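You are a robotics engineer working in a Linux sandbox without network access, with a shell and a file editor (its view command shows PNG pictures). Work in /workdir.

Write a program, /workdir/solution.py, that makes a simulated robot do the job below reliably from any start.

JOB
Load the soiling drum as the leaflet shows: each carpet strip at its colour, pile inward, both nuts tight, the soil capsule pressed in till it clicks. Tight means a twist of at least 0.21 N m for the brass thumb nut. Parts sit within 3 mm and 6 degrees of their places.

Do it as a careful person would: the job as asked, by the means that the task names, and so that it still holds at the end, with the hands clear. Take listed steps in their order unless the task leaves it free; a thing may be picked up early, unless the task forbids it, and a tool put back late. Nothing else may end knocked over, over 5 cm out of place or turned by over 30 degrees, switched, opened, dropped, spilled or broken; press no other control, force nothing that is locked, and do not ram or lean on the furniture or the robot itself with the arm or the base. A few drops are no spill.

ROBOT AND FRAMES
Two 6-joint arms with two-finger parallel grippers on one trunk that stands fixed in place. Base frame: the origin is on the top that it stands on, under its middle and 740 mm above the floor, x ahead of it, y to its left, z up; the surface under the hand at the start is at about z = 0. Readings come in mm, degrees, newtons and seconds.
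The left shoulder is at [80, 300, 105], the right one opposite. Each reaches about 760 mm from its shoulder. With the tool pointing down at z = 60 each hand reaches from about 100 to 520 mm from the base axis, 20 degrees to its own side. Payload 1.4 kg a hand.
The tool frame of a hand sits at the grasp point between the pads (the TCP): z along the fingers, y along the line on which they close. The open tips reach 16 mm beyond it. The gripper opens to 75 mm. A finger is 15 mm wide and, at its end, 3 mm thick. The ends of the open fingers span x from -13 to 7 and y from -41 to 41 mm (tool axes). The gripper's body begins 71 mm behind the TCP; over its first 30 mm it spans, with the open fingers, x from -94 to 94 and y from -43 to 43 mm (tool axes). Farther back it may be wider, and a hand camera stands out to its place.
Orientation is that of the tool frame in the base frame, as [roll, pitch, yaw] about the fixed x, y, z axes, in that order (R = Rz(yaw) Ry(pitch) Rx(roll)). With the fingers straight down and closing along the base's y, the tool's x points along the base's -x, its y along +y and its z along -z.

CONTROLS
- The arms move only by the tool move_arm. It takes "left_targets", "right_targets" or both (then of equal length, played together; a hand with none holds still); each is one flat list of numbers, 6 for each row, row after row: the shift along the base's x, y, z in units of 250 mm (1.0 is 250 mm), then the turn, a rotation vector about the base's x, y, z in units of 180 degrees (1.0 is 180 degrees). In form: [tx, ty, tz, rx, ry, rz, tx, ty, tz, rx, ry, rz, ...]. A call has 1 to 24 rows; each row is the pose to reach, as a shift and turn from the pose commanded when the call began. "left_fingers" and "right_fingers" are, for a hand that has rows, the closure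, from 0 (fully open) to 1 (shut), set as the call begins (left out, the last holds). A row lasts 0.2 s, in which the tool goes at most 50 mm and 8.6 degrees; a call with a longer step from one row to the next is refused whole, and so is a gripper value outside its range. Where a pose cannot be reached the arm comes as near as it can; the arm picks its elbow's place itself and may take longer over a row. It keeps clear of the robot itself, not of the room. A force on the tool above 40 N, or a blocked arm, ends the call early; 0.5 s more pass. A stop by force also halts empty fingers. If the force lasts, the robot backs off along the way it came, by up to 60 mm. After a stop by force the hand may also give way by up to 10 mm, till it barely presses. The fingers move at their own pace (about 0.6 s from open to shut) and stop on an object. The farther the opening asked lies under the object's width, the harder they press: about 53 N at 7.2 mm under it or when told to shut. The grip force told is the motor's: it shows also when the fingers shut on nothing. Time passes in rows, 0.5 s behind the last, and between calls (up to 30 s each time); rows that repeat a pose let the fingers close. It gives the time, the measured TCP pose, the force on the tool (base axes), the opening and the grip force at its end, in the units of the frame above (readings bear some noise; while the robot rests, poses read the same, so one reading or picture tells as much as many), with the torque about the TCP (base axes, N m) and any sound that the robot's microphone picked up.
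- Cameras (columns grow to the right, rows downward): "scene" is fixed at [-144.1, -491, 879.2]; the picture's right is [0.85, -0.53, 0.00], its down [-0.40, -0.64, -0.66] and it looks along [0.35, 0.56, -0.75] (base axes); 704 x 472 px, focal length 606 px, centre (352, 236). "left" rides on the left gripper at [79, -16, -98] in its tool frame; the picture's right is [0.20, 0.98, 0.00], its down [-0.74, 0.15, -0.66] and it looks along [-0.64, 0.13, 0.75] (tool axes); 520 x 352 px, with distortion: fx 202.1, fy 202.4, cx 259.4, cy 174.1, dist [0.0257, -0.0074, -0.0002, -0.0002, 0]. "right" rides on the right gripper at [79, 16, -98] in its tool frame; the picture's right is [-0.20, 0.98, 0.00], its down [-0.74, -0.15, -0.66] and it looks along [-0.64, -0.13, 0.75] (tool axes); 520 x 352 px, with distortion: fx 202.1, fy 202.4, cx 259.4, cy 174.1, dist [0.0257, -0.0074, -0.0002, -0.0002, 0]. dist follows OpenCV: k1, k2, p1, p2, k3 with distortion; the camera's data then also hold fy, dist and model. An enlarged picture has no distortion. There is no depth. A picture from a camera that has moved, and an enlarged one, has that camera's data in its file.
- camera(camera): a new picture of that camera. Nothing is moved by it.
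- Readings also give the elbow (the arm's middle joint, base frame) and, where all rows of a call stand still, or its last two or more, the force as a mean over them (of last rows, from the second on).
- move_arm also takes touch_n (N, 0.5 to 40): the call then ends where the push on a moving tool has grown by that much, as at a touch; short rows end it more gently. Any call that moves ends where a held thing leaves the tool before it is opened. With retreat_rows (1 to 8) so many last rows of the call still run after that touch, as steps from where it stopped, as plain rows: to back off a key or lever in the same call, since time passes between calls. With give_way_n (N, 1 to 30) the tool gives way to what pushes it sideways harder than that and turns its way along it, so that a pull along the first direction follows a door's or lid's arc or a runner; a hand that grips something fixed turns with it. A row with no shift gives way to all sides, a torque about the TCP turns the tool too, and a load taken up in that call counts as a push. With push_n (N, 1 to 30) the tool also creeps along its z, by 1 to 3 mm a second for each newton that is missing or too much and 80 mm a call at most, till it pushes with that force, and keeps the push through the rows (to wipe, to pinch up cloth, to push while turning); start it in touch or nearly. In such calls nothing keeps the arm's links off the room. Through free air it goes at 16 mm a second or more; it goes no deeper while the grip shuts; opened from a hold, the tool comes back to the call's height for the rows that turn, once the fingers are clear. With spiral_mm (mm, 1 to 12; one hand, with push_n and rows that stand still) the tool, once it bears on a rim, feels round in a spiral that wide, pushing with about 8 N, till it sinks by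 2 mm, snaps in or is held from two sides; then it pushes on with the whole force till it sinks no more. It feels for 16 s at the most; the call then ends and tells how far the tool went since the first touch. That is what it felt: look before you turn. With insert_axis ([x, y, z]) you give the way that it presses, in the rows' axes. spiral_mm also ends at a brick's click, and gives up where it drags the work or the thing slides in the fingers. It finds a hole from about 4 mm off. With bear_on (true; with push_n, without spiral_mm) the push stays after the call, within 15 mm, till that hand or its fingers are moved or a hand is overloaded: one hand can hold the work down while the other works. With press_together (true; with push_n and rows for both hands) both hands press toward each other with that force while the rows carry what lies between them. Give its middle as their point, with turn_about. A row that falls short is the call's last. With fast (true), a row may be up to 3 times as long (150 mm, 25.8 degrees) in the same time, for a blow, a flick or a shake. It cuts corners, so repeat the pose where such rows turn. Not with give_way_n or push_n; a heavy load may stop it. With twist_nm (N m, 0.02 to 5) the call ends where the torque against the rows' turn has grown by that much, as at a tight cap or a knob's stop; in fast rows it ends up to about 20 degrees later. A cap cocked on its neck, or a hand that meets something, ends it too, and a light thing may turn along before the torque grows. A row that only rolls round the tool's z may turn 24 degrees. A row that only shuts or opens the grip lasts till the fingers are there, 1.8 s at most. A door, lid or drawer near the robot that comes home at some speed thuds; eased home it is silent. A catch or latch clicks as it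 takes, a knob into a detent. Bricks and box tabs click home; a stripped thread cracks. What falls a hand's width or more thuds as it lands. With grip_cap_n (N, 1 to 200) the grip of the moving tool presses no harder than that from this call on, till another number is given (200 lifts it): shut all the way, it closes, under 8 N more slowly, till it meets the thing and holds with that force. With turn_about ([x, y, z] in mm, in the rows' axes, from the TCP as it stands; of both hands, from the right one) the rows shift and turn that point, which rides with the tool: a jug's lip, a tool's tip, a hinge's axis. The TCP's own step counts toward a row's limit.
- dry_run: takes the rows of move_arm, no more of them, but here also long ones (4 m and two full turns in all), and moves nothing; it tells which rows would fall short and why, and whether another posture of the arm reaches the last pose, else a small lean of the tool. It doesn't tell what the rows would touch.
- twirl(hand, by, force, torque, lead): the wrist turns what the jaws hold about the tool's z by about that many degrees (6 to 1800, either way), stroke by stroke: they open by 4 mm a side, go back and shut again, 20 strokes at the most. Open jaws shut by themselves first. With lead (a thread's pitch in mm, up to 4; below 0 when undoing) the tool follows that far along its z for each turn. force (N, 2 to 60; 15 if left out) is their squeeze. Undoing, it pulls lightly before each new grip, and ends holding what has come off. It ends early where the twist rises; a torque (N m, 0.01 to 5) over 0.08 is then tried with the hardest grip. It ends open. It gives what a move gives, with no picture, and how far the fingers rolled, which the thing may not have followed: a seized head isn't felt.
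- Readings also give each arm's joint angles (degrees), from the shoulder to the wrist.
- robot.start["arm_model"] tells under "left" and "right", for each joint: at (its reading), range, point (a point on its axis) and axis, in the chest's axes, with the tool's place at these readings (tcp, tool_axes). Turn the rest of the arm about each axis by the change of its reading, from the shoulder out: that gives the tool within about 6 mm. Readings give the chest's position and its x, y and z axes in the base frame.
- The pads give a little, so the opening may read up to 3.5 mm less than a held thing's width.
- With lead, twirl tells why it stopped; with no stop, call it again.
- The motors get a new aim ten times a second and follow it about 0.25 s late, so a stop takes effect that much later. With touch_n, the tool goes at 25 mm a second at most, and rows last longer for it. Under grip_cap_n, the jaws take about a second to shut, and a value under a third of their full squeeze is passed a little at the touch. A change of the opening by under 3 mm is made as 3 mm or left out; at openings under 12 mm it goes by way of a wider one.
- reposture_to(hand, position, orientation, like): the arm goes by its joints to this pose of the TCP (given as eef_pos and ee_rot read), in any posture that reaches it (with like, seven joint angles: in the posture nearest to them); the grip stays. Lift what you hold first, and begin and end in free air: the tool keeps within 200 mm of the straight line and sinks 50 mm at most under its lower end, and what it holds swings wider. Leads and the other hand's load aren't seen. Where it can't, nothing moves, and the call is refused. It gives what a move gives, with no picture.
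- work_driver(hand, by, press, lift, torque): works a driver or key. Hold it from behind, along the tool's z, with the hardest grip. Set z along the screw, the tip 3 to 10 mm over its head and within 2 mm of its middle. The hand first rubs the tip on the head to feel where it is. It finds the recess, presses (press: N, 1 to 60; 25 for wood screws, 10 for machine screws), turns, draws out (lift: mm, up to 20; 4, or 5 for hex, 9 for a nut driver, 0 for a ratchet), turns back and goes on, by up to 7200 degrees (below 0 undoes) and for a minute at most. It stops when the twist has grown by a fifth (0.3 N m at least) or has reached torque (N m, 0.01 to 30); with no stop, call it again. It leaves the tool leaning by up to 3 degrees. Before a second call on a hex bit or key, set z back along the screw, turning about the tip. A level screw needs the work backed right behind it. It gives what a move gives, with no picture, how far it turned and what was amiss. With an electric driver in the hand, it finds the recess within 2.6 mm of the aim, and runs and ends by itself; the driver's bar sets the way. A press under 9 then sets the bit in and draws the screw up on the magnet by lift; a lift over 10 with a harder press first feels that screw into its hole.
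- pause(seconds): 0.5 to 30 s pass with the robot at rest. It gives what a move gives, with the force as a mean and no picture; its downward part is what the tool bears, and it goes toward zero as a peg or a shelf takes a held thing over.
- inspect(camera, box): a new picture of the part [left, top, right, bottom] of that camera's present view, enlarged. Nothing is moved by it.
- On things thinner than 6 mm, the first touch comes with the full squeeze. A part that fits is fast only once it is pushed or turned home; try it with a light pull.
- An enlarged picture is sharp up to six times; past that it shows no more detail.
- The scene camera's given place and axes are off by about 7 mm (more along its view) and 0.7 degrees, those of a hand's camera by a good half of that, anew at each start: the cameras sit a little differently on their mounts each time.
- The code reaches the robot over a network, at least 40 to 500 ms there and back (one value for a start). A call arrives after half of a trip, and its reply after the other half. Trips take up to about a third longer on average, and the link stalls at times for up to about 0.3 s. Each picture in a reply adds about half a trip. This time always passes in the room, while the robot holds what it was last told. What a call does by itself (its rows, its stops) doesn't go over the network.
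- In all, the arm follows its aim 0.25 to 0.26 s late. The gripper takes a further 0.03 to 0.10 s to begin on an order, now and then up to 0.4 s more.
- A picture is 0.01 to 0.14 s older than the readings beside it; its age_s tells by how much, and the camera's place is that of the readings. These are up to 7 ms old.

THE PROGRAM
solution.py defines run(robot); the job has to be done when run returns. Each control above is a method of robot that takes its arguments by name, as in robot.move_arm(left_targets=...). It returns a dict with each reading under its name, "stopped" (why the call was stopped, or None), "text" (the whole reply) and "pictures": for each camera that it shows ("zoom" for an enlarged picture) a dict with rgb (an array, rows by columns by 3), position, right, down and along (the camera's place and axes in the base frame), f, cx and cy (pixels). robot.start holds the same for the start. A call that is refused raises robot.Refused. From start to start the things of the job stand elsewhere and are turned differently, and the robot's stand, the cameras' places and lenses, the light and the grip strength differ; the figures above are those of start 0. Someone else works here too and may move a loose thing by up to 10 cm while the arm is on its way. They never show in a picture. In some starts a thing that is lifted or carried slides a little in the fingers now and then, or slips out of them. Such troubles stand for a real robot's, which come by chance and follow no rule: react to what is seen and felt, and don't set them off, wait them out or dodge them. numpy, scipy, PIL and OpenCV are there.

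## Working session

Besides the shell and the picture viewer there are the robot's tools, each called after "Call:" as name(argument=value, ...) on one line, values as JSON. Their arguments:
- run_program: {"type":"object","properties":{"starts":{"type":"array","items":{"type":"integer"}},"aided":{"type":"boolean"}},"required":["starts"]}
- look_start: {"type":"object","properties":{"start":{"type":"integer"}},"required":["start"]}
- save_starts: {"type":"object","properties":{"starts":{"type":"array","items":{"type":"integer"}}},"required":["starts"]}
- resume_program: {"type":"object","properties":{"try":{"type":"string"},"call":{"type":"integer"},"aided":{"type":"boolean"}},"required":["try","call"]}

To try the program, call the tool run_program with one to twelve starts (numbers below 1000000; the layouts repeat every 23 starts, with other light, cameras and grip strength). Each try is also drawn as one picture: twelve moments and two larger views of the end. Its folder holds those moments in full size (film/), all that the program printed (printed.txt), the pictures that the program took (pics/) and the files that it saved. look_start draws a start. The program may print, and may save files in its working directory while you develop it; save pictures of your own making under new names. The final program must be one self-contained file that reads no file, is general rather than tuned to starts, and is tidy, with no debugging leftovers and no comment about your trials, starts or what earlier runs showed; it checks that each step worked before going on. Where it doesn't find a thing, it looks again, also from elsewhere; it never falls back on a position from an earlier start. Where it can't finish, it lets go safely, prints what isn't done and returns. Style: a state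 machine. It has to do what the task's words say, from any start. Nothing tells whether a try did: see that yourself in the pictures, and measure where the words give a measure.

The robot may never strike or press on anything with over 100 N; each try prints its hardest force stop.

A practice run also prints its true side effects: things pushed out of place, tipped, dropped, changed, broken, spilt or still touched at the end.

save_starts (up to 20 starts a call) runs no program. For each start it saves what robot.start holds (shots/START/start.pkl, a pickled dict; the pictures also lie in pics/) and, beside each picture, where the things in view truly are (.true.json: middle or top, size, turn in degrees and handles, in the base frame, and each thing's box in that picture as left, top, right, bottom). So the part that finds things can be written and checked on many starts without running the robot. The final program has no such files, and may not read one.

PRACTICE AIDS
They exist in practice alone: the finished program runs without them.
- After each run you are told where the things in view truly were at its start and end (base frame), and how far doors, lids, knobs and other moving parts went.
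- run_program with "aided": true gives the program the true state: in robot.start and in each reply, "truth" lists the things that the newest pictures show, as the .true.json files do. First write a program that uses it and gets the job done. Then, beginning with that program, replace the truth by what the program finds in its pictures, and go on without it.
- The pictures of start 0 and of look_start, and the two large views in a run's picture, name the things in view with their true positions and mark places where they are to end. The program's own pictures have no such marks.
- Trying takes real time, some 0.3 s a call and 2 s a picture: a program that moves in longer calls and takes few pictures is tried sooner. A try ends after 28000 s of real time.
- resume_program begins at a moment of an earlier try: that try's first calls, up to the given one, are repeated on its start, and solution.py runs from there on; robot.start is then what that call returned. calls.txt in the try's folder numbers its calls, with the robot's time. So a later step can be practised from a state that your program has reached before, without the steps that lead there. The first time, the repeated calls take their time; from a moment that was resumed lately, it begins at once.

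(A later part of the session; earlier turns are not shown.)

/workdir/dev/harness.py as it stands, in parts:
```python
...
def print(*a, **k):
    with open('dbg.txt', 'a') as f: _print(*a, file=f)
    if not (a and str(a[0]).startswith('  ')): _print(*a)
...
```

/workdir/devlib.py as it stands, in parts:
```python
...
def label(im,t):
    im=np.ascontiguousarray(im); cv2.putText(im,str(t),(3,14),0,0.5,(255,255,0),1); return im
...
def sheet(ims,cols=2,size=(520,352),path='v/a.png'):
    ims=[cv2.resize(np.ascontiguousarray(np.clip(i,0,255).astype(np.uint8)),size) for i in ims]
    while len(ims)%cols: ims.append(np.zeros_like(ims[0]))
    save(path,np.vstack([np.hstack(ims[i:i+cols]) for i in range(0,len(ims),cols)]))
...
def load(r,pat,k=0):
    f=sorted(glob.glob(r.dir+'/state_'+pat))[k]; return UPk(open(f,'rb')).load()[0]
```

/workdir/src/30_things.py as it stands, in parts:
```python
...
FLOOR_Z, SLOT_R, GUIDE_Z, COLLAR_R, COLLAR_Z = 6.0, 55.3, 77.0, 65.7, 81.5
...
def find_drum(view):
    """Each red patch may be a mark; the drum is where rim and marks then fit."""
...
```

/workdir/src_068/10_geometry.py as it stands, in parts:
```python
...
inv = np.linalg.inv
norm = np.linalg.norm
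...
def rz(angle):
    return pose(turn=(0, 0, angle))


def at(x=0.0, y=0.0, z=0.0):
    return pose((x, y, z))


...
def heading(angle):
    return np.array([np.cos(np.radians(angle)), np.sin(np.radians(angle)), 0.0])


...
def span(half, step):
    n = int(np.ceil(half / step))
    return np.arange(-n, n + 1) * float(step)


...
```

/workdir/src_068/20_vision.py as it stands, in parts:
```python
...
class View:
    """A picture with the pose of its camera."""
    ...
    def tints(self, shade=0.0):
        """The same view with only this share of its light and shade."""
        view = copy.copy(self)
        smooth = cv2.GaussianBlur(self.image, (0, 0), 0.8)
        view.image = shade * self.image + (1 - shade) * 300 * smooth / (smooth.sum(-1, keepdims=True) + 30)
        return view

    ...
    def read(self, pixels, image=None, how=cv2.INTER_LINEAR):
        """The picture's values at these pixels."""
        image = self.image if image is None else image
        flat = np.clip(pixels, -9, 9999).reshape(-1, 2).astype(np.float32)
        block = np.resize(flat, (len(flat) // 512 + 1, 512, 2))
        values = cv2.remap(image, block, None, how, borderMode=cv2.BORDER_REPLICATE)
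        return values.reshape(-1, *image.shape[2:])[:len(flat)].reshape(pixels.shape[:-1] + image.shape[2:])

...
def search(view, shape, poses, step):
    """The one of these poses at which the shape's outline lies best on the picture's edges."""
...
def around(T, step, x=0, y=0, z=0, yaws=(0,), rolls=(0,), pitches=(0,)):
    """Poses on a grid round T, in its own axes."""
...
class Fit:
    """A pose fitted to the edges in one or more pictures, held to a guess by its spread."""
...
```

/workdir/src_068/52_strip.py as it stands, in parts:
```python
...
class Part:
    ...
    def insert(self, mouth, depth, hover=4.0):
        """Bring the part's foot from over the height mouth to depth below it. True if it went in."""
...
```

```bash
cd /workdir && sed -n '/^class Tumbler/,/^class Ring/p' src/54_loose.py && sed -n '/^class Capsule/,$p' src/56_fasten.py && sed -n '/def watch/,/^    def [a-v]/p' src/50_bench.py && sed -n '/def sight_drum/,/^    def [a-r]/p' src/50_bench.py && sed -n '/^def tumbler_shape/,/^def [a-s]/p' src/30_things.py; grep -n "TUMBLER\|STUD_BALL\|KNOB" src/30_things.py
```

```text
class Tumbler(LoosePart):
    name = "tumbler"
    widths = (34, 48)
    shape = staticmethod(tumbler_shape)
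    size = 30.0
    turn = 56
    opening = 62.0
    LEAN = 23.0
    LOWEST_HAND_Z = 51.0

    def spots(self, view):
        return middles(blobs(view, merged(colour_mask(view, "yellow", 0.5), 9), TUMBLER_Z, 750, 3500))

    def across(self, yaw, lean):
        """The grasp across the upper balls at this heading in the tumbler's frame."""
        middle = 7.25 * np.cos(np.radians(3 * (yaw - 60))) * heading(yaw) + UP * BALLS[0, 2]
        return self.lying @ pinch(middle, yaw, lean, 12.5)

    def grasps(self):
        for lean in (self.LEAN, self.LEAN + 5, self.LEAN - 5):
            for arm in self.arms:
                for yaw in (60, 180, 300):
                    yield arm, self.across(yaw, lean)

    def rough_grasps(self):
        for lean, askew, yaw in grid((0, 12, 24, 34), (0, 30, 10, -10, 20, -20), range(0, 360, 60)):
            for arm in self.arms:
                yield arm, self.across(yaw + askew, lean)

    def measure(self):
        """See how the tumbler sits in the fingers."""
        view = self.arm.look(apply(self.carried, grid((-35, 35), (-35, 35), (0, 40))))
        start = search(view, tumbler_shape, around(self.carried, 1.5, 3, 3, 3, (0,), span(8, 4), span(8, 4)), 1.5)
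        fit = Fit([(view, tumbler_shape)], self.carried, (2, 2, 2, 6, 6, 4), (3, 2, 1, 0.7), start)
        dbg('held', P6(inv(self.carried) @ fit.T), round(fit.share, 2), self.arm.width)
        if fit.share > 0.5:
            self.held = inv(self.arm.tool) @ fit.T

    def approach(self):
        """The hand's heading in the drum: the balls then lie as in the leaflet, and the camera misses the studs."""
        drum = self.bench.drum
        yaws = bearing(drum[:3, 0]) + np.array([76.5, 196.5, 316.5])
        return yaws[np.abs(wrap(yaws - self.arm.azimuth(drum[:3, 3]))).argmin()]

    def over(self, z):
        """The tool pose that has the tumbler on the drum's axis with its lowest point at the height z."""
        middle = apply(self.bench.drum, UP * z)
        askew = wrap(bearing((pinch((0, 0, 0), 0, self.LEAN) @ self.held)[:3, 0]) - 60, 120)
        tool = pinch((0, 0, 0), self.approach() - np.clip(askew, -16, 8), self.LEAN, 0)
        foot, balls = (tool @ self.held)[:3, 3], apply(tool @ self.held, BALLS)
        return self.arm.eased(pose(middle) @ at(-foot[0], -foot[1], BALL_R - balls[:, 2].min()) @ tool, middle)

    def sink_to(self, target):
        """Steer to this pose inside the drum by the sight of the drum."""
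        arm = self.arm
        if arm.tool[2, 3] > target[2, 3] + 15:
            arm.lower(at(z=11) @ target)
            self.bench.glance(arm)
        strain = np.zeros(6)
        for _ in range(4):
            strain += arm.settle(target, 0.8, 3)
            held_up = norm(strain[:3]) > 10
            if held_up:
                arm.glide(nudged(arm.tool, -0.7 * strain))
            self.bench.glance(arm)
            dbg('sunk', arm.force, gap(target, arm.tool), arm.tool[2, 3], norm(strain[:3]))
            if held_up or norm(gap(arm.tool @ at(z=25), target @ at(z=25))[:2]) < 1.1:
                break
        if arm.tool[2, 3] > target[2, 3] + 9:
            raise Trouble("the hand does not get down into the drum")

    def set_down(self):
        """Let go just over the floor. The fingers would bear on the strips if the hand went any lower."""
        self.sink_to(self.over(FLOOR_Z + max(2.5, self.LOWEST_HAND_Z - self.over(FLOOR_Z)[2, 3])))
        dbg('lag', self.arm.force, P6(inv(self.bench.drum) @ self.carried), self.arm.tool[2, 3])
        self.let_go(4.5)
        self.arm.lift(50)

    def place(self):
        arm = self.arm
        arm.rise(self.carry_z)
        arm.travel(self.over(STUD_TOP + 15))
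        arm.glide(self.over(STUD_TOP - 15))
        self.bench.sight_drum(arm)
        self.measure()
        arm.settle(self.over(FLANGE_Z), 1.5, 2)
        self.set_down()

    def check(self):
        self.bench.overview()
        floor = self.bench.drum @ at(z=FLOOR_Z)
        view = self.bench.left.look(self.extent(floor, 20)).tints(0.4)
        start = search(view, tumbler_shape, around(floor, 2, 18, 18, 0, span(self.turn, 8)), 2)
        fit = Fit([(view, tumbler_shape)], start, (5, 5, 0.5, 0.5, 0.5, 5), (3, 2, 2), contrast=4)
        dbg('check', P6(inv(floor) @ fit.T), fit.hits, round(fit.share, 2))
        self.seen = at(z=FLOOR_Z - fit.T[2, 3]) @ upright(fit.T) if fit.share > 0.42 else None
        return self.seen is not None and norm(gap(floor, self.seen)[:2]) < 2.1

    def mend(self):
        """Take it again and set it in the middle. Turned toward a corner, the fingers get down far enough."""
        if self.seen is None:
            return False
        arm = self.arm = self.bench.left
        askew = wrap(bearing(self.seen[:3, 0]) + 60 - self.approach(), 120)
        pair = apply(self.seen, UP * BALLS[0, 2]) + 7.25 * heading(self.approach() + askew)
        yaw, mouth = self.approach() + 13.5, apply(self.bench.drum, UP * (FLOOR_Z + STRIP_LENGTH))
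        middle = mouth + 7 * heading(yaw) + UP * (pair[2] - mouth[2])
        if abs(askew) > 15 or norm(pair - middle) > 9:
            raise Trouble("it lies where the fingers cannot take it")
        swing = np.degrees(np.cross(pair - middle, UP) / (mouth[2] - pair[2]))
        grasp = pose(mouth, swing) @ pose(-mouth) @ pinch(middle, yaw, self.LEAN + 2, 12.5)
        arm.travel(arm.eased(at(z=95) @ grasp))
        arm.grip(47)
        self.sink_to(grasp)
        if not self.widths[0] < arm.grip(0, 20.0) < self.widths[1]:
            raise Trouble("the grip missed")
        self.held = at(y=-apply(inv(arm.tool), pair)[1]) @ inv(arm.tool) @ self.seen
        dbg('pinched', arm.width, apply(self.held, BALLS[::2]).ravel())
        arm.shift(UP * 5)
        self.set_down()
        return True


class Ring(LoosePart):
class Capsule(RoundPart):
    name = "soil capsule"
    head_widths = (21, 27)
    stands_alone = False
    carry_z = 215.0
    shape = staticmethod(head_shape)
    size = 22.0
    level = HOLDER_Z
    head, foot = (HEAD_R, -HEAD_HEIGHT, 0.0), (SHANK_R, -CAPSULE_LENGTH, -HEAD_HEIGHT)
    tips = (84, 90, 180)
    leans = (-48, 56)
    unsteady = (3, 80)
    MOUTH_Z = LID_Z + 34
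    HOME_Z = MOUTH_Z + HEAD_HEIGHT
    MOST_FORCE = 28.0

    def __init__(self, bench):
        super().__init__(bench, bench.left)
        self.bore = None
        self.top = None

    def spots(self, view):
        return middles(blobs(view, colour_mask(view, "green", 0.4, 25), HOLDER_Z - HEAD_HEIGHT / 2, 300, 1300))

    def grasps(self):
        arm, middle = self.bench.left, self.middle(self.lying)
        if tip_of(self.lying) < 30:
            for lean, roll in grid((14, 22, 30), (0, 30, -30, 60, -60)):
                yield arm, pinch(middle + UP * 1.5, arm.azimuth(middle) + roll, lean, 10)

    def draw_out(self):
        super().draw_out()
        self.level = CAPSULE_LENGTH

    def pick(self):
        super().pick()
        if self.level == HOLDER_Z and tip_of(self.lying) < 30:
            self.bench.small_things["holder"] = self.lying[:3, 3], 22, HOLDER_Z - HEAD_HEIGHT
        self.arm.lift(40)

    def measure(self):
        """See how the capsule sits in the fingers."""
        guess = self.carried
        view = self.arm.look(apply(guess, grid((-25, 25), (-25, 25), (8, -68))))
        start = search(view, capsule_shape, self.slid(6, 12), 1.0)
        fit = Fit([(view, capsule_shape)], guess, (2, 2, 2, 3, 3, 0.1), (1.5, 1, 0.5), start, 5)
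        dbg('held', P6(inv(guess) @ fit.T), round(fit.share, 2), self.arm.width)
        if fit.share < 0.4:
            raise Trouble("it is not seen in the hand")
        self.held = inv(self.arm.tool) @ fit.T

    def over(self, z):
        """The tool pose that has the capsule's foot at the height z on the bore's axis."""
        foot = apply(self.bore, UP * z)
        capsule = pose(foot + UP * CAPSULE_LENGTH) @ rz(self.arm.azimuth(foot) - bearing(-inv(self.held)[:3, 0]))
        return self.arm.eased(capsule @ inv(self.held), foot, 1.0)

    def sight_bore(self):
        self.bench.sight_drum(self.arm)
        lid = self.bench.drum @ at(z=LID_Z)
        view = self.arm.look(apply(lid, grid((-30, 30), (-30, 30), (0, 40))))
        fit = Fit([(view, knob_shape)], lid, (1.5, 1.5, 0.05, 0.1, 0.1, 0.1), (2, 1, 0.5))
        dbg('bore', P6(inv(lid) @ fit.T), fit.share)
        self.bore = (fit.T if fit.share > 0.4 else lid) @ at(z=-LID_Z)

    def place(self):
        arm = self.arm
        self.bore = self.bench.drum
        arm.rise(self.carry_z)
        arm.travel(self.over(self.MOUTH_Z + 18))
        self.sight_bore()
        self.measure()
        if not self.insert(self.MOUTH_Z, 13):
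            raise Trouble("it does not enter the bore")
        arm.lower(self.over(self.MOUTH_Z - 21), 3, 6)
        dbg('in', P6(inv(self.bore) @ self.carried), arm.force)
        self.let_go(16)
        arm.lift(30)

    def sight_head(self):
        """See where the capsule's top is. True if it stands in the bore."""
        guess = self.bore @ at(z=self.HOME_Z + 14)
        view = self.arm.look(apply(guess, grid((-25, 25), (-25, 25), (-40, 22))))
        start = search(view, head_shape, around(guess, 1, 3, 3, 18), 1.0)
        fit = Fit([(view, head_shape)], guess, (2, 2, 20, 3, 3, 0.1), (1.5, 1, 0.8), start, 5)
        dbg('capsule', P6(inv(self.bore) @ fit.T), round(fit.share, 2))
        if fit.share < 0.35 or norm(gap(guess, fit.T)[:2]) > 6:
            return False
        self.top = fit.T[:3, 3]
        return True

    def edge_at(self, point):
        """The tool pose that has the lowest edge of the leaning fingertips at this point."""
        return self.arm.eased(pinch(point, self.arm.azimuth(point), 0, FINGERTIP) @ at(-5.5), point, 2.0)

    def check(self):
        arm = self.arm = self.bench.left
        self.bench.take_over(arm)
        self.bore = self.bench.drum if self.bore is None else self.bore
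        arm.rise(200)
        arm.travel(self.edge_at(apply(self.bore, UP * (self.HOME_Z + 42))))
        arm.grip(self.opening)
        self.bench.sight_drum(arm)
        return self.sight_head()

    def secure(self):
        """Press on the middle of the head with the shut fingers till it clicks. Pressed aside, it would jam."""
        arm = self.arm
        arm.grip(0, 20.0)
        for within in (1.5, 0.8):
            arm.settle(self.edge_at(self.top + UP * 4), within, 3)
            self.sight_head()
        arm.glide(self.edge_at(self.top - UP * 4), 4)
        pushed = 0
        while not self.bench.reply.get("heard") and arm.force[2] < self.MOST_FORCE and pushed < 80:
            pushed += 5
            if not arm.push(-UP * 5):
                break
            dbg(apply(inv(self.bore) @ arm.tool, (5.5, 0, FINGERTIP)), arm.force, tilt_of(arm.tool))
        clicked = self.bench.reply.get("heard")
        arm.push(UP * (pushed + 10))
        if not self.check() or self.top[2] > self.HOME_Z + (3 if clicked else 1.5):
            raise Trouble("it is not pressed home")
    def watch(self):
        """Look at the drum with the left hand from aside, clear of the right hand's way. Returns the view."""
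        arm, middle = self.left, self.drum[:3, 3]
        yaw = arm.azimuth(middle) - 25
        target = arm.eased(pinch(middle - 130 * heading(yaw) + UP * 240, yaw, 30, 0))
        if norm(gap(arm.tool, target)[:3]) > 15:
            arm.rise()
            arm.travel(target)
            arm.grip(FULL_OPENING)
        return self.sight_drum(arm)

    def calibrate(self, arm):
    def sight_drum(self, arm, learn=False):
        """Look at the drum and correct the arm's pose by it. Returns the view."""
        expected = [self.drum]
        for wide in (False, True):
            view = arm.look(apply(self.drum, spokes(12) * (FLANGE_R + (40 if wide else 10)) + UP * FLANGE_Z))
            fit = self.fit_drum(view, wide)
            off = min(norm(gap(T @ at(z=FLANGE_Z), fit.T @ at(z=FLANGE_Z))) for T in expected)
            expected.append(fit.T)
            dbg('drum', arm.side, gap(self.drum, fit.T), fit.hits, round(fit.share, 2))
            if fit.hits > 70 and fit.share > (0.3 if off < 3.5 else 0.5):
                view.T = self.drum @ inv(fit.T) @ view.T
                arm.sighted(view.T, learn)
                return view
        raise Trouble("the drum is not seen clearly")

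    def glance(self, arm, learn=False):
def tumbler_shape(eye):
    """The tumbler's balls. It stands on three; its x axis points at one of the upper ones."""
    parts = []
    for middle in BALLS:
        rim = ball(eye, middle, BALL_R, YELLOW, 20)
        rays = unit(rim[:, :3] - eye)
        for other, radius in [(UP * TUMBLER_Z, CORE_R)] + [(b, BALL_R - 0.1) for b in BALLS]:
            covered = norm(np.cross(rays, other - eye), axis=1) < radius
            if radius == CORE_R:
                covered &= norm(rim[:, :3] - eye, axis=1) > norm(other - eye) - 14
            rim, rays = rim[~covered], rays[~covered]
        parts.append(rim)
    return np.vstack(parts)


def ring_rim_shape(eye):
7:TUMBLER_Z, CORE_R, BALL_R = 19.3, 16.0, 9.1
8:BALLS = np.array([UP * TUMBLER_Z + 14.5 * heading(60 * k) + UP * 10.25 * (-1) ** k for k in range(6)])
10:LID_R, LID_TOP, KNOB_R, KNOB_TOP = 97.8, 8.5, 18.0, 33.2
162:        for other, radius in [(UP * TUMBLER_Z, CORE_R)] + [(b, BALL_R - 0.1) for b in BALLS]:
180:    return cylinder(eye, KNOB_R, LID_TOP, KNOB_TOP, DARK, 36, sides=6)
```

```bash
cd /workdir && ls runs/069_start243/pics | grep png | tr '\n' ' '; echo; ls runs/069_start249/pics | grep png | tail -20 | tr '\n' ' '; echo; tail -75 runs/069_start249/calls.txt | tr '\n' ';'
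```

```text
000_left.png 000_right.png 000_scene.png 009_zoom.png 011_zoom.png 018_zoom.png 020_zoom.png 025_left.png 028_left.png 029_zoom.png 032_zoom.png 034_zoom.png 037_zoom.png 039_zoom.png 043_right.png 044_zoom.png 047_zoom.png 050_zoom.png 052_zoom.png 056_left.png 059_left.png 063_zoom.png 075_zoom.png 076_zoom.png 088_zoom.png 089_zoom.png 094_zoom.png 105_zoom.png 106_zoom.png 116_zoom.png 117_zoom.png 122_zoom.png 133_zoom.png 134_zoom.png 145_zoom.png 146_zoom.png 151_zoom.png 164_zoom.png 165_zoom.png 175_zoom.png 176_zoom.png 181_zoom.png 191_zoom.png 192_zoom.png 203_zoom.png 204_zoom.png 209_zoom.png 221_zoom.png 222_zoom.png 238_zoom.png 239_zoom.png 243_left.png 244_zoom.png 252_zoom.png 254_zoom.png 264_zoom.png 265_zoom.png 268_left.png 272_left.png 277_left.png 283_zoom.png 284_zoom.png 287_left.png 289_left.png 290_zoom.png 295_zoom.png 298_zoom.png 305_zoom.png 306_left.png 309_zoom.png 310_left.png 320_zoom.png 324_right.png 325_zoom.png 326_zoom.png 332_right.png 334_right.png 341_zoom.png 344_zoom.png 347_zoom.png 352_zoom.png 355_zoom.png 358_zoom.png 361_zoom.png 363_zoom.png 369_zoom.png 372_left.png 373_zoom.png 374_zoom.png 379_zoom.png 381_zoom.png 388_zoom.png 390_zoom.png 391_zoom.png 397_zoom.png 403_zoom.png 404_zoom.png 482_zoom.png 483_zoom.png 486_left.png 487_zoom.png 492_zoom.png 498_left.png 499_zoom.png 505_zoom.png 507_zoom.png 516_zoom.png 517_zoom.png 518_zoom.png 524_zoom.png 530_zoom.png 531_zoom.png 610_zoom.png 611_zoom.png 614_zoom.png 615_zoom.png 628_zoom.png 629_zoom.png 632_left.png 634_left.png 635_zoom.png 640_zoom.png 642_zoom.png 650_zoom.png 651_zoom.png 652_zoom.png 663_zoom.png 664_zoom.png 668_zoom.png 670_zoom.png 683_zoom.png 684_zoom.png 
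641_left.png 644_left.png 645_zoom.png 650_zoom.png 652_zoom.png 663_zoom.png 664_zoom.png 665_zoom.png 676_zoom.png 677_zoom.png 680_zoom.png 681_zoom.png 701_zoom.png 702_zoom.png 707_zoom.png 708_zoom.png 711_zoom.png 713_zoom.png 725_zoom.png 726_zoom.png 
595 965.0 s inspect;596 966.1 s move_arm;597 967.2 s move_arm;598 968.9 s move_arm;599 970.0 s move_arm;600 971.0 s move_arm;601 972.9 s move_arm;602 974.0 s move_arm;603 975.5 s move_arm;604 977.4 s move_arm;605 980.4 s move_arm;606 980.6 s inspect;607 981.0 s inspect;608 981.3 s inspect;609 982.6 s move_arm;610 983.6 s move_arm;611 984.7 s move_arm;612 985.8 s move_arm;613 987.9 s move_arm;614 989.4 s move_arm;615 991.2 s move_arm;616 992.5 s move_arm;617 993.6 s move_arm;618 995.5 s move_arm;619 995.6 s inspect;620 996.1 s inspect;621 1000.5 s move_arm;622 1001.6 s move_arm;623 1001.8 s inspect;624 1002.1 s inspect;625 1003.5 s move_arm;626 1004.8 s move_arm;627 1006.1 s move_arm;628 1007.3 s move_arm;629 1008.6 s move_arm;630 1009.9 s move_arm;631 1011.1 s move_arm;632 1012.4 s move_arm;633 1013.7 s move_arm;634 1014.9 s move_arm;635 1016.2 s move_arm;636 1017.5 s move_arm;637 1018.7 s move_arm;638 1020.0 s move_arm;639 1021.3 s move_arm;640 1023.3 s move_arm;641 1024.4 s move_arm;642 1026.5 s move_arm;643 1026.7 s inspect;644 1027.1 s inspect;645 1028.4 s pause;646 1029.7 s move_arm;647 1030.8 s move_arm;648 1032.5 s move_arm;649 1032.6 s inspect;650 1033.1 s inspect;651 1037.5 s move_arm;652 1038.8 s move_arm;653 1038.9 s inspect;654 1040.2 s move_arm;655 1040.3 s inspect;656 1042.0 s move_arm;657 1043.2 s move_arm;658 1044.5 s move_arm;659 1045.7 s move_arm;660 1047.0 s move_arm;661 1048.3 s move_arm;662 1049.5 s move_arm;663 1051.2 s move_arm;664 1052.3 s move_arm;665 1053.4 s move_arm;666 1055.5 s move_arm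;667 1055.6 s inspect;668 1056.1 s inspect;669 1058.9 s move_arm;
```

```bash
cd /workdir && python3 -c "
from devlib import *
ims=[label(cv2.imread('runs/069_start243/pics/%s.png'%n)[...,::-1],'243 '+n) for n in ['272_left','277_left','284_zoom']]
ims+=[label(cv2.imread('runs/069_start249/pics/%s.png'%n)[...,::-1],'249 '+n) for n in ['681_zoom','702_zoom','726_zoom']]
sheet(ims,3)
"; cat runs/069_start243/pics/284_zoom.json; echo; sed -n '/def overview/,/^    def [a-z]/p;/def fit_drum/,/^    def [a-z]/p;/def glance/,/^    def [a-z]/p' src/50_bench.py; sed -n '/    def push/,/^    def [a-z]/p' src/40_arm.py; sed -n '/^class View/,/^class Fit/p' src/20_vision.py | head -60
```

```text
{"position": [244.9, 143.4, 252.8], "right": [0.4956, 0.8678, -0.0359], "down": [0.6418, -0.3381, 0.6884], "along": [0.5852, -0.3641, -0.7245], "f": 625.7, "cx": 256.5, "cy": 532.3, "age_s": 0.035}
    def fit_drum(self, view, wide):
        """The better of two fits: from where the drum should be, and from the best place round that."""
        poses = around(self.drum, 4, 40, 40, 20, span(4, 4)) if wide else around(self.drum, 3, 9, 9, 9)
        fits = [Fit([(view, self.shape)], self.drum, (20, 20, 20, 4, 4, 4), (6, 4, 3, 2, 1.5, 0.8, 0.5), start)
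                for start in (self.drum, search(view, self.shape, poses, 4 if wide else 3))]
        return max(fits, key=lambda fit: fit.hits)

    def sight_drum(self, arm, learn=False):
    def glance(self, arm, learn=False):
        """Correct the arm's pose by the drum if enough of that is in view."""
        with contextlib.suppress(Trouble):
            self.sight_drum(arm, learn)

    def overview(self):
    def overview(self):
        """Look down into the drum with the left hand. Returns the view."""
        arm, middle = self.left, self.drum[:3, 3]
        self.take_over(arm)
        arm.rise()
        yaw = arm.azimuth(middle)
        arm.travel(arm.eased(arm.leaned(middle + 25 * heading(yaw) + UP * SAFE_Z, yaw, 0)))
        return self.sight_drum(arm)

    def watch(self):
    def push(self, step):
        """Move the command on by this step, wherever the hand is held up. True if nothing stopped the arm."""
        shares = np.linspace(0, 1, int(norm(step) / 20) + 3)[1:]
        return not self.send([np.r_[step * share, 0, 0, 0] for share in [*shares, 1]])["stopped"]

    def follow(self, joints, **options):
class View:
    """A picture with the pose of its camera."""

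    def __init__(self, picture, T=None):
        self.image = picture["rgb"].astype(np.float32)
        self.size = np.array(self.image.shape[1::-1])
        self.f = np.array([picture["f"], picture.get("fy", picture["f"])])
        self.centre = np.array([picture["cx"], picture["cy"]]) - 0.5
        self.dist = np.array(picture.get("dist", np.zeros(5)), float)
        if T is None:
            axes = np.array([picture["right"], picture["down"], picture["along"]]).T
            T = pose(picture["position"], turn_of(axes))
        self.T = T

    @property
    def eye(self):
        return self.T[:3, 3]

    def tints(self, shade=0.0):
        """The same view with only this share of its light and shade."""
        view = copy.copy(self)
        smooth = cv2.GaussianBlur(self.image, (0, 0), 0.8)
        view.image = shade * self.image + (1 - shade) * 300 * smooth / (smooth.sum(-1, keepdims=True) + 30)
        return view

    def project(self, points):
        local = (np.asarray(points, float) - self.eye) @ self.T[:3, :3]
        xy = local[..., :2] / np.maximum(local[..., 2:], 1.0)
        r2 = np.minimum((xy ** 2).sum(-1, keepdims=True), 3.5)
        return xy * (1 + self.dist[0] * r2 + self.dist[1] * r2 ** 2) * self.f + self.centre

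    def rays(self, pixels):
        xy = (np.atleast_2d(pixels) - self.centre) / self.f
        r2 = (xy ** 2).sum(-1, keepdims=True)
        xy = xy / (1 + self.dist[0] * r2 + self.dist[1] * r2 ** 2)
        return np.c_[xy, np.ones(len(xy))] @ self.T[:3, :3].T

    def on_level(self, pixels, z):
        """Where the rays through these pixels meet the height z."""
        rays = self.rays(pixels)
        return self.eye + rays * ((z - self.eye[2]) / np.minimum(rays[:, 2], -1e-3))[:, None]

    def scale(self, point):
        """Pixels to the millimetre at this point."""
        return self.f[0] / max((np.asarray(point) - self.eye) @ self.T[:3, 2], 1.0)

    def inside(self, pixels, margin=3):
        return ((pixels >= margin) & (pixels <= self.size - 1 - margin)).all(-1)

    def read(self, pixels, image=None, how=cv2.INTER_LINEAR):
        """The picture's values at these pixels."""
        image = self.image if image is None else image
        flat = np.clip(pixels, -9, 9999).reshape(-1, 2).astype(np.float32)
        block = np.resize(flat, (len(flat) // 512 + 1, 512, 2))
        values = cv2.remap(image, block, None, how, borderMode=cv2.BORDER_REPLICATE)
        return values.reshape(-1, *image.shape[2:])[:len(flat)].reshape(pixels.shape[:-1] + image.shape[2:])

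    def normals(self, outline):
        """Pixels and inward picture normals of an outline in world axes."""
        pixels = self.project(outline[:, :3])
```

View /workdir/v/a.png

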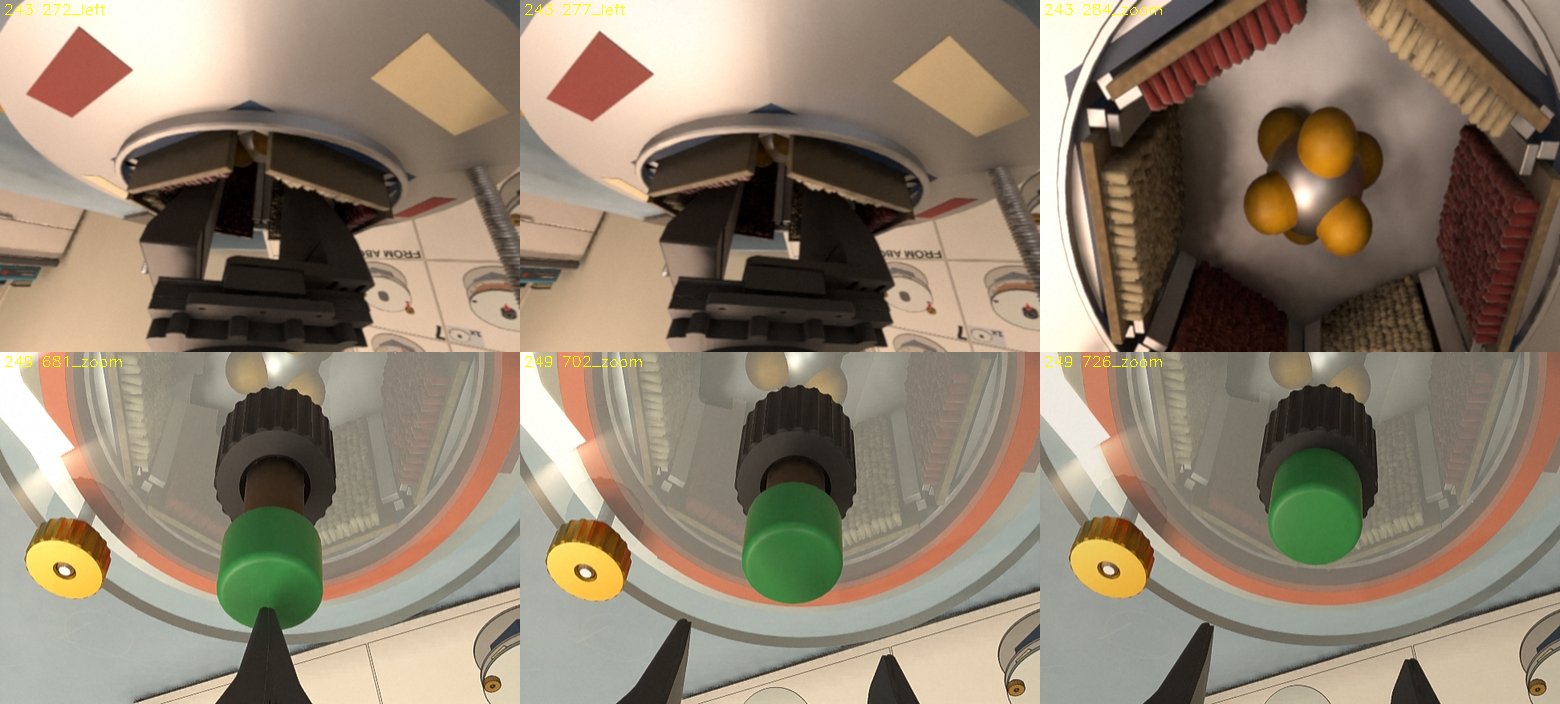

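```bash
cd /workdir && cat > dev/tumcheck.py <<'EOF'
import sys, json, glob, os
sys.path.insert(0,'/workdir')
from devlib import *
from multiprocessing import Pool
truth={235:(294,109,30),244:(294,110,-90),245:(294,110,-91),251:(294,109,31),248:(295,109,29),247:(295,109,31),232:(295,110,-88),233:(295,110,-89),234:(295,109,30),236:(294,109,31),237:(294,111,-90),238:(293,110,-90),
239:(294,108,30),240:(295,109,30),241:(295,111,-91),242:(294,110,-92),243:(292,112,-87),246:(294,111,-90),249:(295,109,28),250:(294,111,-90),252:(295,110,-88),253:(295,110,-88),254:(295,110,-88),258:(295,108,30)}
def ld(f):
    j=json.load(open(f[:-4]+'.json')); j['rgb']=cv2.imread(f)[...,::-1]; return View(j)
def pairs(d):
    fs=sorted(glob.glob(d+'/pics/*_zoom.png')); out=[]
    for a,b in zip(fs,fs[1:]):
        na,nb=(int(os.path.basename(x)[:3]) for x in (a,b))
        ja,jb=(json.load(open(x[:-4]+'.json')) for x in (a,b))
        if nb==na+1 and 255<na<345 and norm(np.array(ja['position'])-jb['position'])<1 and 225<jb['position'][2]<275 and norm(np.array(jb['position'][:2])-(245,143))<25 and jb['f']>520: out.append((a,b))
    return out
if __name__=='__main__':
    for d in sorted(glob.glob('runs/06[489]_start*')):
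        print(d,[os.path.basename(b) for a,b in pairs(d)])
EOF
python3 dev/tumcheck.py; sed -n '/^class Bench/,/def park/p' src/50_bench.py | head -70; sed -n '/def find_drum/,/def fit_drum/p' src/50_bench.py | head -70; sed -n '/^def drum_shape/,/^def /p' src/30_things.py; nproc
```

```text
runs/064_start198 ['292_zoom.png']
runs/064_start212 ['311_zoom.png']
runs/064_start222 []
runs/064_start223 ['280_zoom.png']
runs/064_start224 ['306_zoom.png']
runs/064_start225 ['329_zoom.png']
runs/064_start226 ['303_zoom.png']
runs/064_start227 []
runs/064_start228 ['326_zoom.png']
runs/064_start229 ['285_zoom.png']
runs/064_start230 ['274_zoom.png']
runs/064_start231 ['288_zoom.png']
runs/068_start232 ['288_zoom.png']
runs/068_start233 ['281_zoom.png']
runs/068_start234 ['274_zoom.png']
runs/068_start235 ['284_zoom.png']
runs/068_start236 ['280_zoom.png']
runs/068_start237 ['274_zoom.png']
runs/068_start238 ['323_zoom.png']
runs/068_start244 ['273_zoom.png']
runs/068_start245 ['316_zoom.png']
runs/068_start247 ['289_zoom.png']
runs/068_start248 ['309_zoom.png']
runs/068_start251 ['319_zoom.png']
runs/069_start239 ['274_zoom.png']
runs/069_start240 ['280_zoom.png']
runs/069_start241 ['291_zoom.png']
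runs/069_start242 ['286_zoom.png']
runs/069_start243 ['284_zoom.png']
runs/069_start246 ['284_zoom.png']
runs/069_start249 ['287_zoom.png']
runs/069_start250 ['319_zoom.png']
runs/069_start252 ['278_zoom.png']
runs/069_start253 ['281_zoom.png']
runs/069_start254 ['276_zoom.png']
runs/069_start258 ['277_zoom.png']
class Bench(Rig):
    """The robot with what it knows of the drum."""

    def __init__(self, robot):
        super().__init__(robot)
        self.drum = None
        self.mast = None
        self.small_things = {}
        self.rack = {}
        self.standing = {}
        self.landmarks = {"drum": (np.eye(4), drum_shape)}

    def shape(self, eye):
        """The drum's outline with that of the parts that sit on it."""
        return np.vstack([placed(T, shape(apply(inv(T), eye))) for T, shape in self.landmarks.values()])

    def park(self, arm):
    def find_drum(self):
        if not any(self.spot_drum(self.left, view) for view in self.scan(self.left)):
            raise Trouble("the drum is not found")

    def fit_drum(self, view, wide):
def drum_shape(eye):
    return DRUM_OUTLINE


def ringed_drum_shape(eye):
2
```

```bash
cd /workdir && sed -n '/def find_studs/,/^    def [a-z]/p;/def spot_drum/,/^    def [a-z]/p' src/50_bench.py; grep -n "landmarks" src/*.py; grep -n "DRUM_OUTLINE" -B22 src/30_things.py | sed -n 1,45p; sed -n '/^class Fit/,$p' src/20_vision.py | head -75
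```

```text
    def spot_drum(self, arm, view):
        """Correct the arm's pose roughly by the drum's marks. True if they are in this view."""
        T = find_drum(view)
        if T is None:
            return False
        dbg('found', arm.side, P6(T))
        if self.drum is None:
            self.drum = at(z=-T[2, 3]) @ upright(T)
        T = max((T @ rz(a) for a in (0, 120, 240)), key=lambda T: T[:3, 0] @ self.drum[:3, 0])
        arm.sighted(self.drum @ inv(T) @ view.T, False)
        return True

    def find_drum(self):
    def find_studs(self, views):
        """The marks repeat after a third of a turn; the studs tell which way the drum stands."""
        fits = [Fit([(view, studs_shape) for view in views], self.drum @ rz(a), [0.3] * 6, (1.5, 1))
                for a in (0, 120, 240)]
        dbg('studs', [fit.hits for fit in fits])
        self.drum = self.drum @ rz(120 * np.argmax([fit.hits for fit in fits]))

    def find_mast(self):
src/50_bench.py:32:        self.landmarks = {"drum": (np.eye(4), drum_shape)}
src/50_bench.py:36:        return np.vstack([placed(T, shape(apply(inv(T), eye))) for T, shape in self.landmarks.values()])
src/54_loose.py:438:        self.bench.landmarks["drum"] = np.eye(4), ringed_drum_shape
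src/54_loose.py:439:        self.bench.landmarks.update({way: (at(0, way * STUD_R), stud_shape) for way in (-1, 1)})
src/54_loose.py:476:        self.bench.landmarks["ring"] = at(*(inv(self.bench.drum) @ self.seen)[:2, 3], FLANGE_Z), ring_rim_shape
src/54_loose.py:591:        self.bench.landmarks["lid"] = at(*(inv(self.bench.drum) @ self.lying)[:2, 3], LID_Z), lid_body_shape
src/56_fasten.py:233:        self.bench.landmarks[self.way] = at(0, self.way * STUD_R, self.SEAT_Z), nut_shape
23-            parts += [line(point(3.4, 12), point(7.1, -9), (0, -way, 0), DARK, 14),
24-                      line(point(8.5, -14), point(12.6, -24), (0, -way, 0), DARK, 8),
25-                      line(point(1.5, 15.6), point(2.1, 15.6), -UP, DARK, 4)]
26-        return np.vstack(parts)
27-    return shape
28-
29-
30-def drum_outline():
31-    """The flange's rim and marks, the collar, the walls' and guides' tops. The x axis points at a cream mark."""
32-    parts = [circle(FLANGE_R, FLANGE_Z, ANY, 72), circle(COLLAR_R, COLLAR_Z, PALE, 48, hollow=True)]
33-    for k in range(6):
34-        colour = RED if k % 2 else YELLOW
35-        edges = [line((61.6, -15, 0), (61.6, 15, 0), (-1, 0, 0), BLUE, 6)]
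36-        for way in (-1, 1):
37-            edges += [line((MARK_R + 5 * way, -14.5, 0), (MARK_R + 5 * way, 14.5, 0), (-way, 0, 0), colour, 10),
38-                      line((MARK_R - 3, 17 * way, 0), (MARK_R + 3, 17 * way, 0), (0, -way, 0), colour, 4),
39-                      line((50.2, 23 * way, -1.5), (50.2, 26.5 * way, -1.5), (1, 0, 0), PALE, 2),
40-                      line((54.5, 29.6 * way, 0), (56.3, 29.6 * way, 0), (0, -way, 0), PALE, 2)]
41-        parts.append(placed(rz(60 * k) @ at(z=FLANGE_Z), np.vstack(edges)))
42-    return np.vstack(parts)
43-
44-
45:DRUM_OUTLINE = drum_outline()
46-
47-
48-def drum_shape(eye):
49:    return DRUM_OUTLINE
50-
51-
52-def ringed_drum_shape(eye):
53-    """The drum, less what the seal ring hides."""
54:    points = DRUM_OUTLINE[:, :3]
55-    shares = np.linspace(0, RING_HEIGHT, 5)[:, None, None] / (eye[2] - FLANGE_Z)
56:    return DRUM_OUTLINE[norm((points + shares * (eye - points))[..., :2], axis=-1).min(0) > RING_OUTER + 2]
class Fit:
    """A pose fitted to the edges in one or more pictures, held to a guess by its spread."""

    def __init__(self, sights, guess, spread, reaches=(2.0, 1.0, 0.5), start=None, contrast=8):
        self.T = guess if start is None else start
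        firmness = 1 / np.array(spread, float) ** 2
        for reach in reaches:
            matches = [self._match(view, shape, reach, contrast) for view, shape in sights]
            for _ in range(4):
                rows, errors, widths = (np.concatenate(a) for a in zip(*[self._errors(*m[1:]) for m in matches]))
                weights = 1 / (1 + (errors / widths) ** 2) ** 2
                off = inv(guess) @ self.T
                information = (rows.T * weights) @ rows + np.diag(firmness)
                pull = (rows.T * weights) @ errors + firmness * np.r_[off[:3, 3], turn_of(off)]
                step = -np.linalg.solve(information, pull)
                self.T = self.T @ pose(step[:3], step[3:])
        self.hits = int((np.abs(errors) < 1.5 * widths).sum())
        self.share = self.hits / max(sum(m[0] for m in matches), 1)

    def _match(self, view, shape, reach, contrast):
        outline = shape(apply(inv(self.T), view.eye))
        reach = max(1.5, reach * view.scale(apply(self.T, outline[:, :3].mean(0))))
        seen, found, pixels, normals = view.edges(placed(self.T, outline), reach, contrast)
        return seen.sum(), view, outline[found, :3], pixels[found], normals[found], 0.2 + reach / 4

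    def _errors(self, view, points, pixels, normals, width):
        def error(shift):
            return ((view.project(apply(self.T, points + shift)) - pixels) * normals).sum(1)
        errors = error(0)
        slope = np.stack([(error(0.01 * axis) - errors) / 0.01 for axis in np.eye(3)], 1)
        return np.c_[slope, np.radians(np.cross(points, slope))], errors, np.full(len(errors), width)
```

```bash
cd /workdir && python3 - <<'EOF'
s=open('dev/tumcheck.py').read()
s=s[:s.index("if __name__")]+'''
def est(d):
    p=pairs(d)
    if not p: return None
    a,b=p[0]; va,vb=ld(a),ld(b)
    T=find_drum(va)
    if T is None: return None
    T=max((T@rz(k) for k in (0,120,240)),key=lambda T:T[0,0])
    for _ in range(2):
        fd=Fit([(va,drum_shape)],T,(20,20,20,4,4,4),(6,4,3,2,1.5,.8,.5)); T=fd.T
    va.T=inv(T)@va.T; vb.T=inv(T)@vb.T
    return va,vb,fd
def tum(vb,spread=(5,5,.5,.5,.5,5),reach=(3,2,2)):
    floor=at(z=FLOOR_Z); view=vb.tints(.4)
    start=search(view,tumbler_shape,around(floor,2,18,18,0,span(56,8)),2)
    return Fit([(view,tumbler_shape)],start,spread,reach,contrast=4)
def job(d):
    e=est(d)
    if e is None: return d,None
    va,vb,fd=e; f=tum(vb)
    return d,(va,vb,f.T,f.share,fd.share)
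if __name__=='__main__':
    res=dict(Pool(2).map(job,sorted(glob.glob('runs/06[489]_start*'))))
    pickle.dump({k:(None if v is None else (v[0].T,v[1].T,v[2])) for k,v in res.items()},open('dev/tumcheck.pkl','wb'))
    truth[228]=None
    for d,r in res.items():
        if r is None: print(d,'-'); continue
        n=int(d.split('start')[1]); t=truth.get(n)
        ax=None if t is None else np.array(t[:2])-(295,110)-0.95*heading(t[2]-136)[:2]
        print(d,P6(r[2]),round(norm(r[2][:2,3]),2),round(r[3],2),round(r[4],2),'true axis',ax,'err',None if ax is None else r[2][:2,3]-ax, r[1].eye)
'''
open('dev/tumcheck.py','w').write(s)
EOF
time python3 dev/tumcheck.py
```

```text
runs/064_start198 [ 0.28 -0.07  4.13 -0.02  0.23 15.03] 0.29 1.0 0.82 true axis None err None [-53.87  31.05 246.91]
runs/064_start212 [ 0.2  -0.02  5.02  0.18  0.03 16.96] 0.2 0.8 0.82 true axis None err None [-60.29  26.67 255.03]
runs/064_start222 -
runs/064_start223 [ 0.7  -0.25  4.76 -0.13  0.25 12.99] 0.75 1.0 0.87 true axis None err None [-56.59  30.74 262.01]
runs/064_start224 [ 1.08 -0.61  4.62  0.03  0.25 16.5 ] 1.24 1.0 0.8 true axis None err None [-57.88  23.86 255.48]
runs/064_start225 [-0.03 -0.93  4.65  0.11  0.25 16.02] 0.93 0.93 0.79 true axis None err None [-49.53  22.57 248.25]
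runs/064_start226 [ 1.55 -0.54  4.68  0.07  0.26 14.42] 1.64 0.98 0.77 true axis None err None [-58.16  24.38 251.72]
runs/064_start227 -
runs/064_start228 [-1.84  0.55  4.64 -0.01  0.19 14.47] 1.92 0.98 0.81 true axis None err None [-49.05  28.36 254.65]
runs/064_start229 [ 0.29 -0.37  4.76  0.02  0.21 16.17] 0.47 1.0 0.81 true axis None err None [-60.59  24.67 255.9 ]
runs/064_start230 [ 1.37 -0.65  4.59  0.11  0.29 15.68] 1.51 0.95 0.82 true axis None err None [-51.74  28.33 251.61]
runs/064_start231 [ 0.26 -0.32  4.8   0.12  0.23 14.14] 0.41 0.95 0.84 true axis None err None [-59.51  23.64 266.48]
runs/068_start232 [ 1.07 -0.79  4.64  0.03  0.11 16.75] 1.33 0.98 0.81 true axis [ 0.68 -0.66] err [ 0.39 -0.13] [-58.59  22.46 257.69]
runs/068_start233 [ 0.54 -0.77  4.52  0.03  0.19 16.17] 0.94 1.0 0.76 true axis [ 0.67 -0.67] err [-0.13 -0.09] [-48.9   21.26 264.81]
runs/068_start234 [ 0.33  0.12  4.64  0.02  0.25 14.99] 0.35 1.0 0.78 true axis [ 0.26 -0.09] err [0.07 0.21] [-62.43  28.46 253.14]
runs/068_start235 [-0.47 -0.11  4.72  0.02  0.26 14.44] 0.48 1.0 0.84 true axis [-0.74 -0.09] err [ 0.27 -0.02] [-57.93  25.25 258.49]
runs/068_start236 [-0.57 -0.18  4.27  0.    0.2  16.12] 0.6 1.0 0.81 true axis [-0.75 -0.08] err [ 0.18 -0.1 ] [-49.63  26.76 247.51]
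runs/068_start237 [-0.   -0.07  4.34  0.02  0.3  14.4 ] 0.07 0.98 0.84 true axis [-0.34  0.32] err [ 0.34 -0.39] [-55.2   26.7  251.22]
runs/068_start238 [-0.8  -0.76  4.79  0.03  0.2  14.51] 1.11 1.0 0.76 true axis [-1.34 -0.68] err [ 0.54 -0.08] [-59.48  28.57 253.34]
runs/068_start244 [-0.13 -0.46  4.9   0.05  0.19 14.69] 0.48 1.0 0.77 true axis [-0.34 -0.68] err [0.21 0.22] [-63.16  27.01 255.55]
runs/068_start245 [-0.15 -0.85  4.4  -0.07  0.25 14.98] 0.86 1.0 0.79 true axis [-0.35 -0.69] err [ 0.2  -0.15] [-46.25  22.43 256.63]
runs/068_start247 [ 0.55 -0.64  4.22 -0.09  0.27 16.05] 0.84 0.98 0.83 true axis [ 0.25 -0.08] err [ 0.3  -0.55] [-54.23  18.27 247.29]
runs/068_start248 [ 0.9  -0.17  4.7  -0.08  0.19 14.38] 0.92 1.0 0.83 true axis [ 0.28 -0.09] err [ 0.62 -0.08] [-53.36  24.23 258.86]
runs/068_start251 [-0.49 -0.59  4.35 -0.11  0.18 15.99] 0.77 1.0 0.84 true axis [-0.75 -0.08] err [ 0.26 -0.51] [-49.25  24.26 253.5 ]
runs/069_start239 [-0.12 -0.19  5.51  0.25 -0.06 15.57] 0.22 0.56 0.79 true axis [-0.74 -1.09] err [0.62 0.9 ] [-53.38  26.05 263.25]
runs/069_start240 [ 0.53 -0.18  4.59  0.11  0.13 14.43] 0.56 0.98 0.78 true axis [ 0.26 -0.09] err [ 0.27 -0.09] [-45.94  27.59 258.38]
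runs/069_start241 [ 1.53  0.27  4.58  0.02  0.2  14.35] 1.55 1.0 0.8 true axis [0.65 0.31] err [ 0.88 -0.04] [-53.15  23.53 245.55]
runs/069_start242 [ 0.13 -1.06  4.01 -0.16  0.26 13.29] 1.07 1.0 0.83 true axis [-0.36 -0.71] err [ 0.49 -0.36] [-60.42  26.6  245.77]
runs/069_start243 [-1.75  0.78  4.61 -0.32  0.24 18.67] 1.92 0.98 0.81 true axis [-2.31  1.35] err [ 0.55 -0.58] [-59.18  26.37 255.27]
runs/069_start246 [ 0.39 -0.38  4.38 -0.02  0.2  15.3 ] 0.55 1.0 0.81 true axis [-0.34  0.32] err [ 0.73 -0.7 ] [-45.26  21.64 256.18]
runs/069_start249 [ 1.43 -0.15  4.55  0.05  0.29 13.45] 1.43 1.0 0.75 true axis [ 0.29 -0.1 ] err [ 1.13 -0.05] [-56.72  24.42 247.55]
runs/069_start250 [-0.43 -0.44  4.64  0.04  0.27 14.7 ] 0.62 1.0 0.8 true axis [-0.34  0.32] err [-0.09 -0.76] [-56.74  27.47 254.02]
runs/069_start252 [ 1.03 -0.3   4.46  0.05  0.3  16.75] 1.08 0.96 0.86 true axis [ 0.68 -0.66] err [0.35 0.36] [-51.17  28.32 246.06]
runs/069_start253 [ 1.45 -0.66  4.6  -0.03  0.16 16.91] 1.59 0.98 0.82 true axis [ 0.68 -0.66] err [0.77 0.  ] [-62.35  31.03 257.97]
runs/069_start254 [ 1.48 -0.56  4.95 -0.3   0.11 17.41] 1.58 0.89 0.84 true axis [ 0.68 -0.66] err [0.8 0.1] [-54.66  22.47 258.42]
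runs/069_start258 [ 0.38 -1.34  4.64 -0.31  0.32 15.09] 1.4 0.96 0.87 true axis [ 0.26 -1.09] err [ 0.12 -0.26] [-56.66  23.12 258.55]
real	0m53.491s
user	1m33.434s
sys	0m1.858s
```

```bash
cd /workdir && grep -l "tumbler, check" runs/*/printed.txt | while read f; do echo "$(dirname $f | cut -d/ -f2) mends=$(grep -c 'tumbler, check' $f) troubles=$(grep -c 'tumbler, mend' $f) end=$(grep -E 'loaded|Not done' $f | tail -1 | cut -c1-40)"; done | tail -40; cat build.py | head -70; ls dev; grep -n "FLOOR_Z" src/30_things.py | head -2
```

```text
012_start2 mends=1 troubles=0 end=
025_start11 mends=1 troubles=0 end=Not done: thumb nut 1, thumb nut 2, soil
025_start3 mends=3 troubles=0 end=Not done: tumbler, seal ring, lid, thumb
025_start7 mends=1 troubles=0 end=Not done: lid, thumb nut 1, thumb nut 2,
038_start165 mends=7 troubles=0 end=Not done: tumbler, seal ring, lid, thumb
048_start3 mends=1 troubles=0 end=
049_start400 mends=1 troubles=0 end=
049_start401 mends=1 troubles=0 end=Not done: seal ring, lid, thumb nut 1, t
049_start402 mends=1 troubles=0 end=Not done: tumbler, seal ring, lid, thumb
049_start403 mends=1 troubles=0 end=Not done: tumbler, seal ring, lid, thumb
049_start404 mends=1 troubles=0 end=
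049_start405 mends=1 troubles=0 end=Not done: seal ring, lid, thumb nut 1, t
049_start406 mends=1 troubles=0 end=Not done: seal ring, lid, thumb nut 1, t
049_start407 mends=1 troubles=0 end=
049_start408 mends=1 troubles=0 end=
049_start409 mends=1 troubles=0 end=Not done: seal ring, lid, thumb nut 1, t
057_start206 mends=2 troubles=0 end=
060_start455 mends=1 troubles=0 end=Not done: thumb nut 2, soil capsule
063_start478 mends=1 troubles=0 end=
"""build.py [main file] [resume state]  -> solution.py (dev);  build.py final -> clean file"""
import sys,glob,re
src='\n\n'.join(open(f).read() for f in sorted(glob.glob('/workdir/src/[0-9]*.py')))
if sys.argv[1]=='final':
    src=''.join(l for l in src.splitlines(True) if not re.match(r'\s*(dbg|snap)\(',l))
    open(sys.argv[2] if len(sys.argv)>2 else '/workdir/solution.py','w').write(src)
else:
    res=None
    if len(sys.argv)>2:
        res=glob.glob('/workdir/'+sys.argv[2]); assert len(res)==1,res; res=res[0]; print(res)
    open('/workdir/solution.py','w').write(src+'\n\nRESUME=%r\n'%res+open('/workdir/dev/harness.py').read()+'\n'+open('/workdir/dev/'+sys.argv[1]+'.py').read())
compile(open('/workdir/solution.py').read(),'s','exec')
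all.py
cap.py
cover.py
depth.py
drop.py
dropnut.py
dropround.py
dropstrip.py
dry.py
edit.py
harness.py
lint.py
m1.py
m2.py
m3.py
m4.py
m5.py
m6.py
m7.py
mastfit.py
mastfit2.py
mastfit3.py
mastnut.py
mend.py
nuttab.py
ring.py
slips.py
summ.py
t222.py
t222b.py
tum.py
tumcheck.pkl
tumcheck.py
tumonly.py
tumtab.py
4:FLOOR_Z, SLOT_R, GUIDE_Z, COLLAR_R, COLLAR_Z = 6.0, 55.3, 77.0, 65.7, 81.5
95:    z = 0 if eye[0] > 0 else FLANGE_Z - FLOOR_Z - STRIP_LENGTH
```

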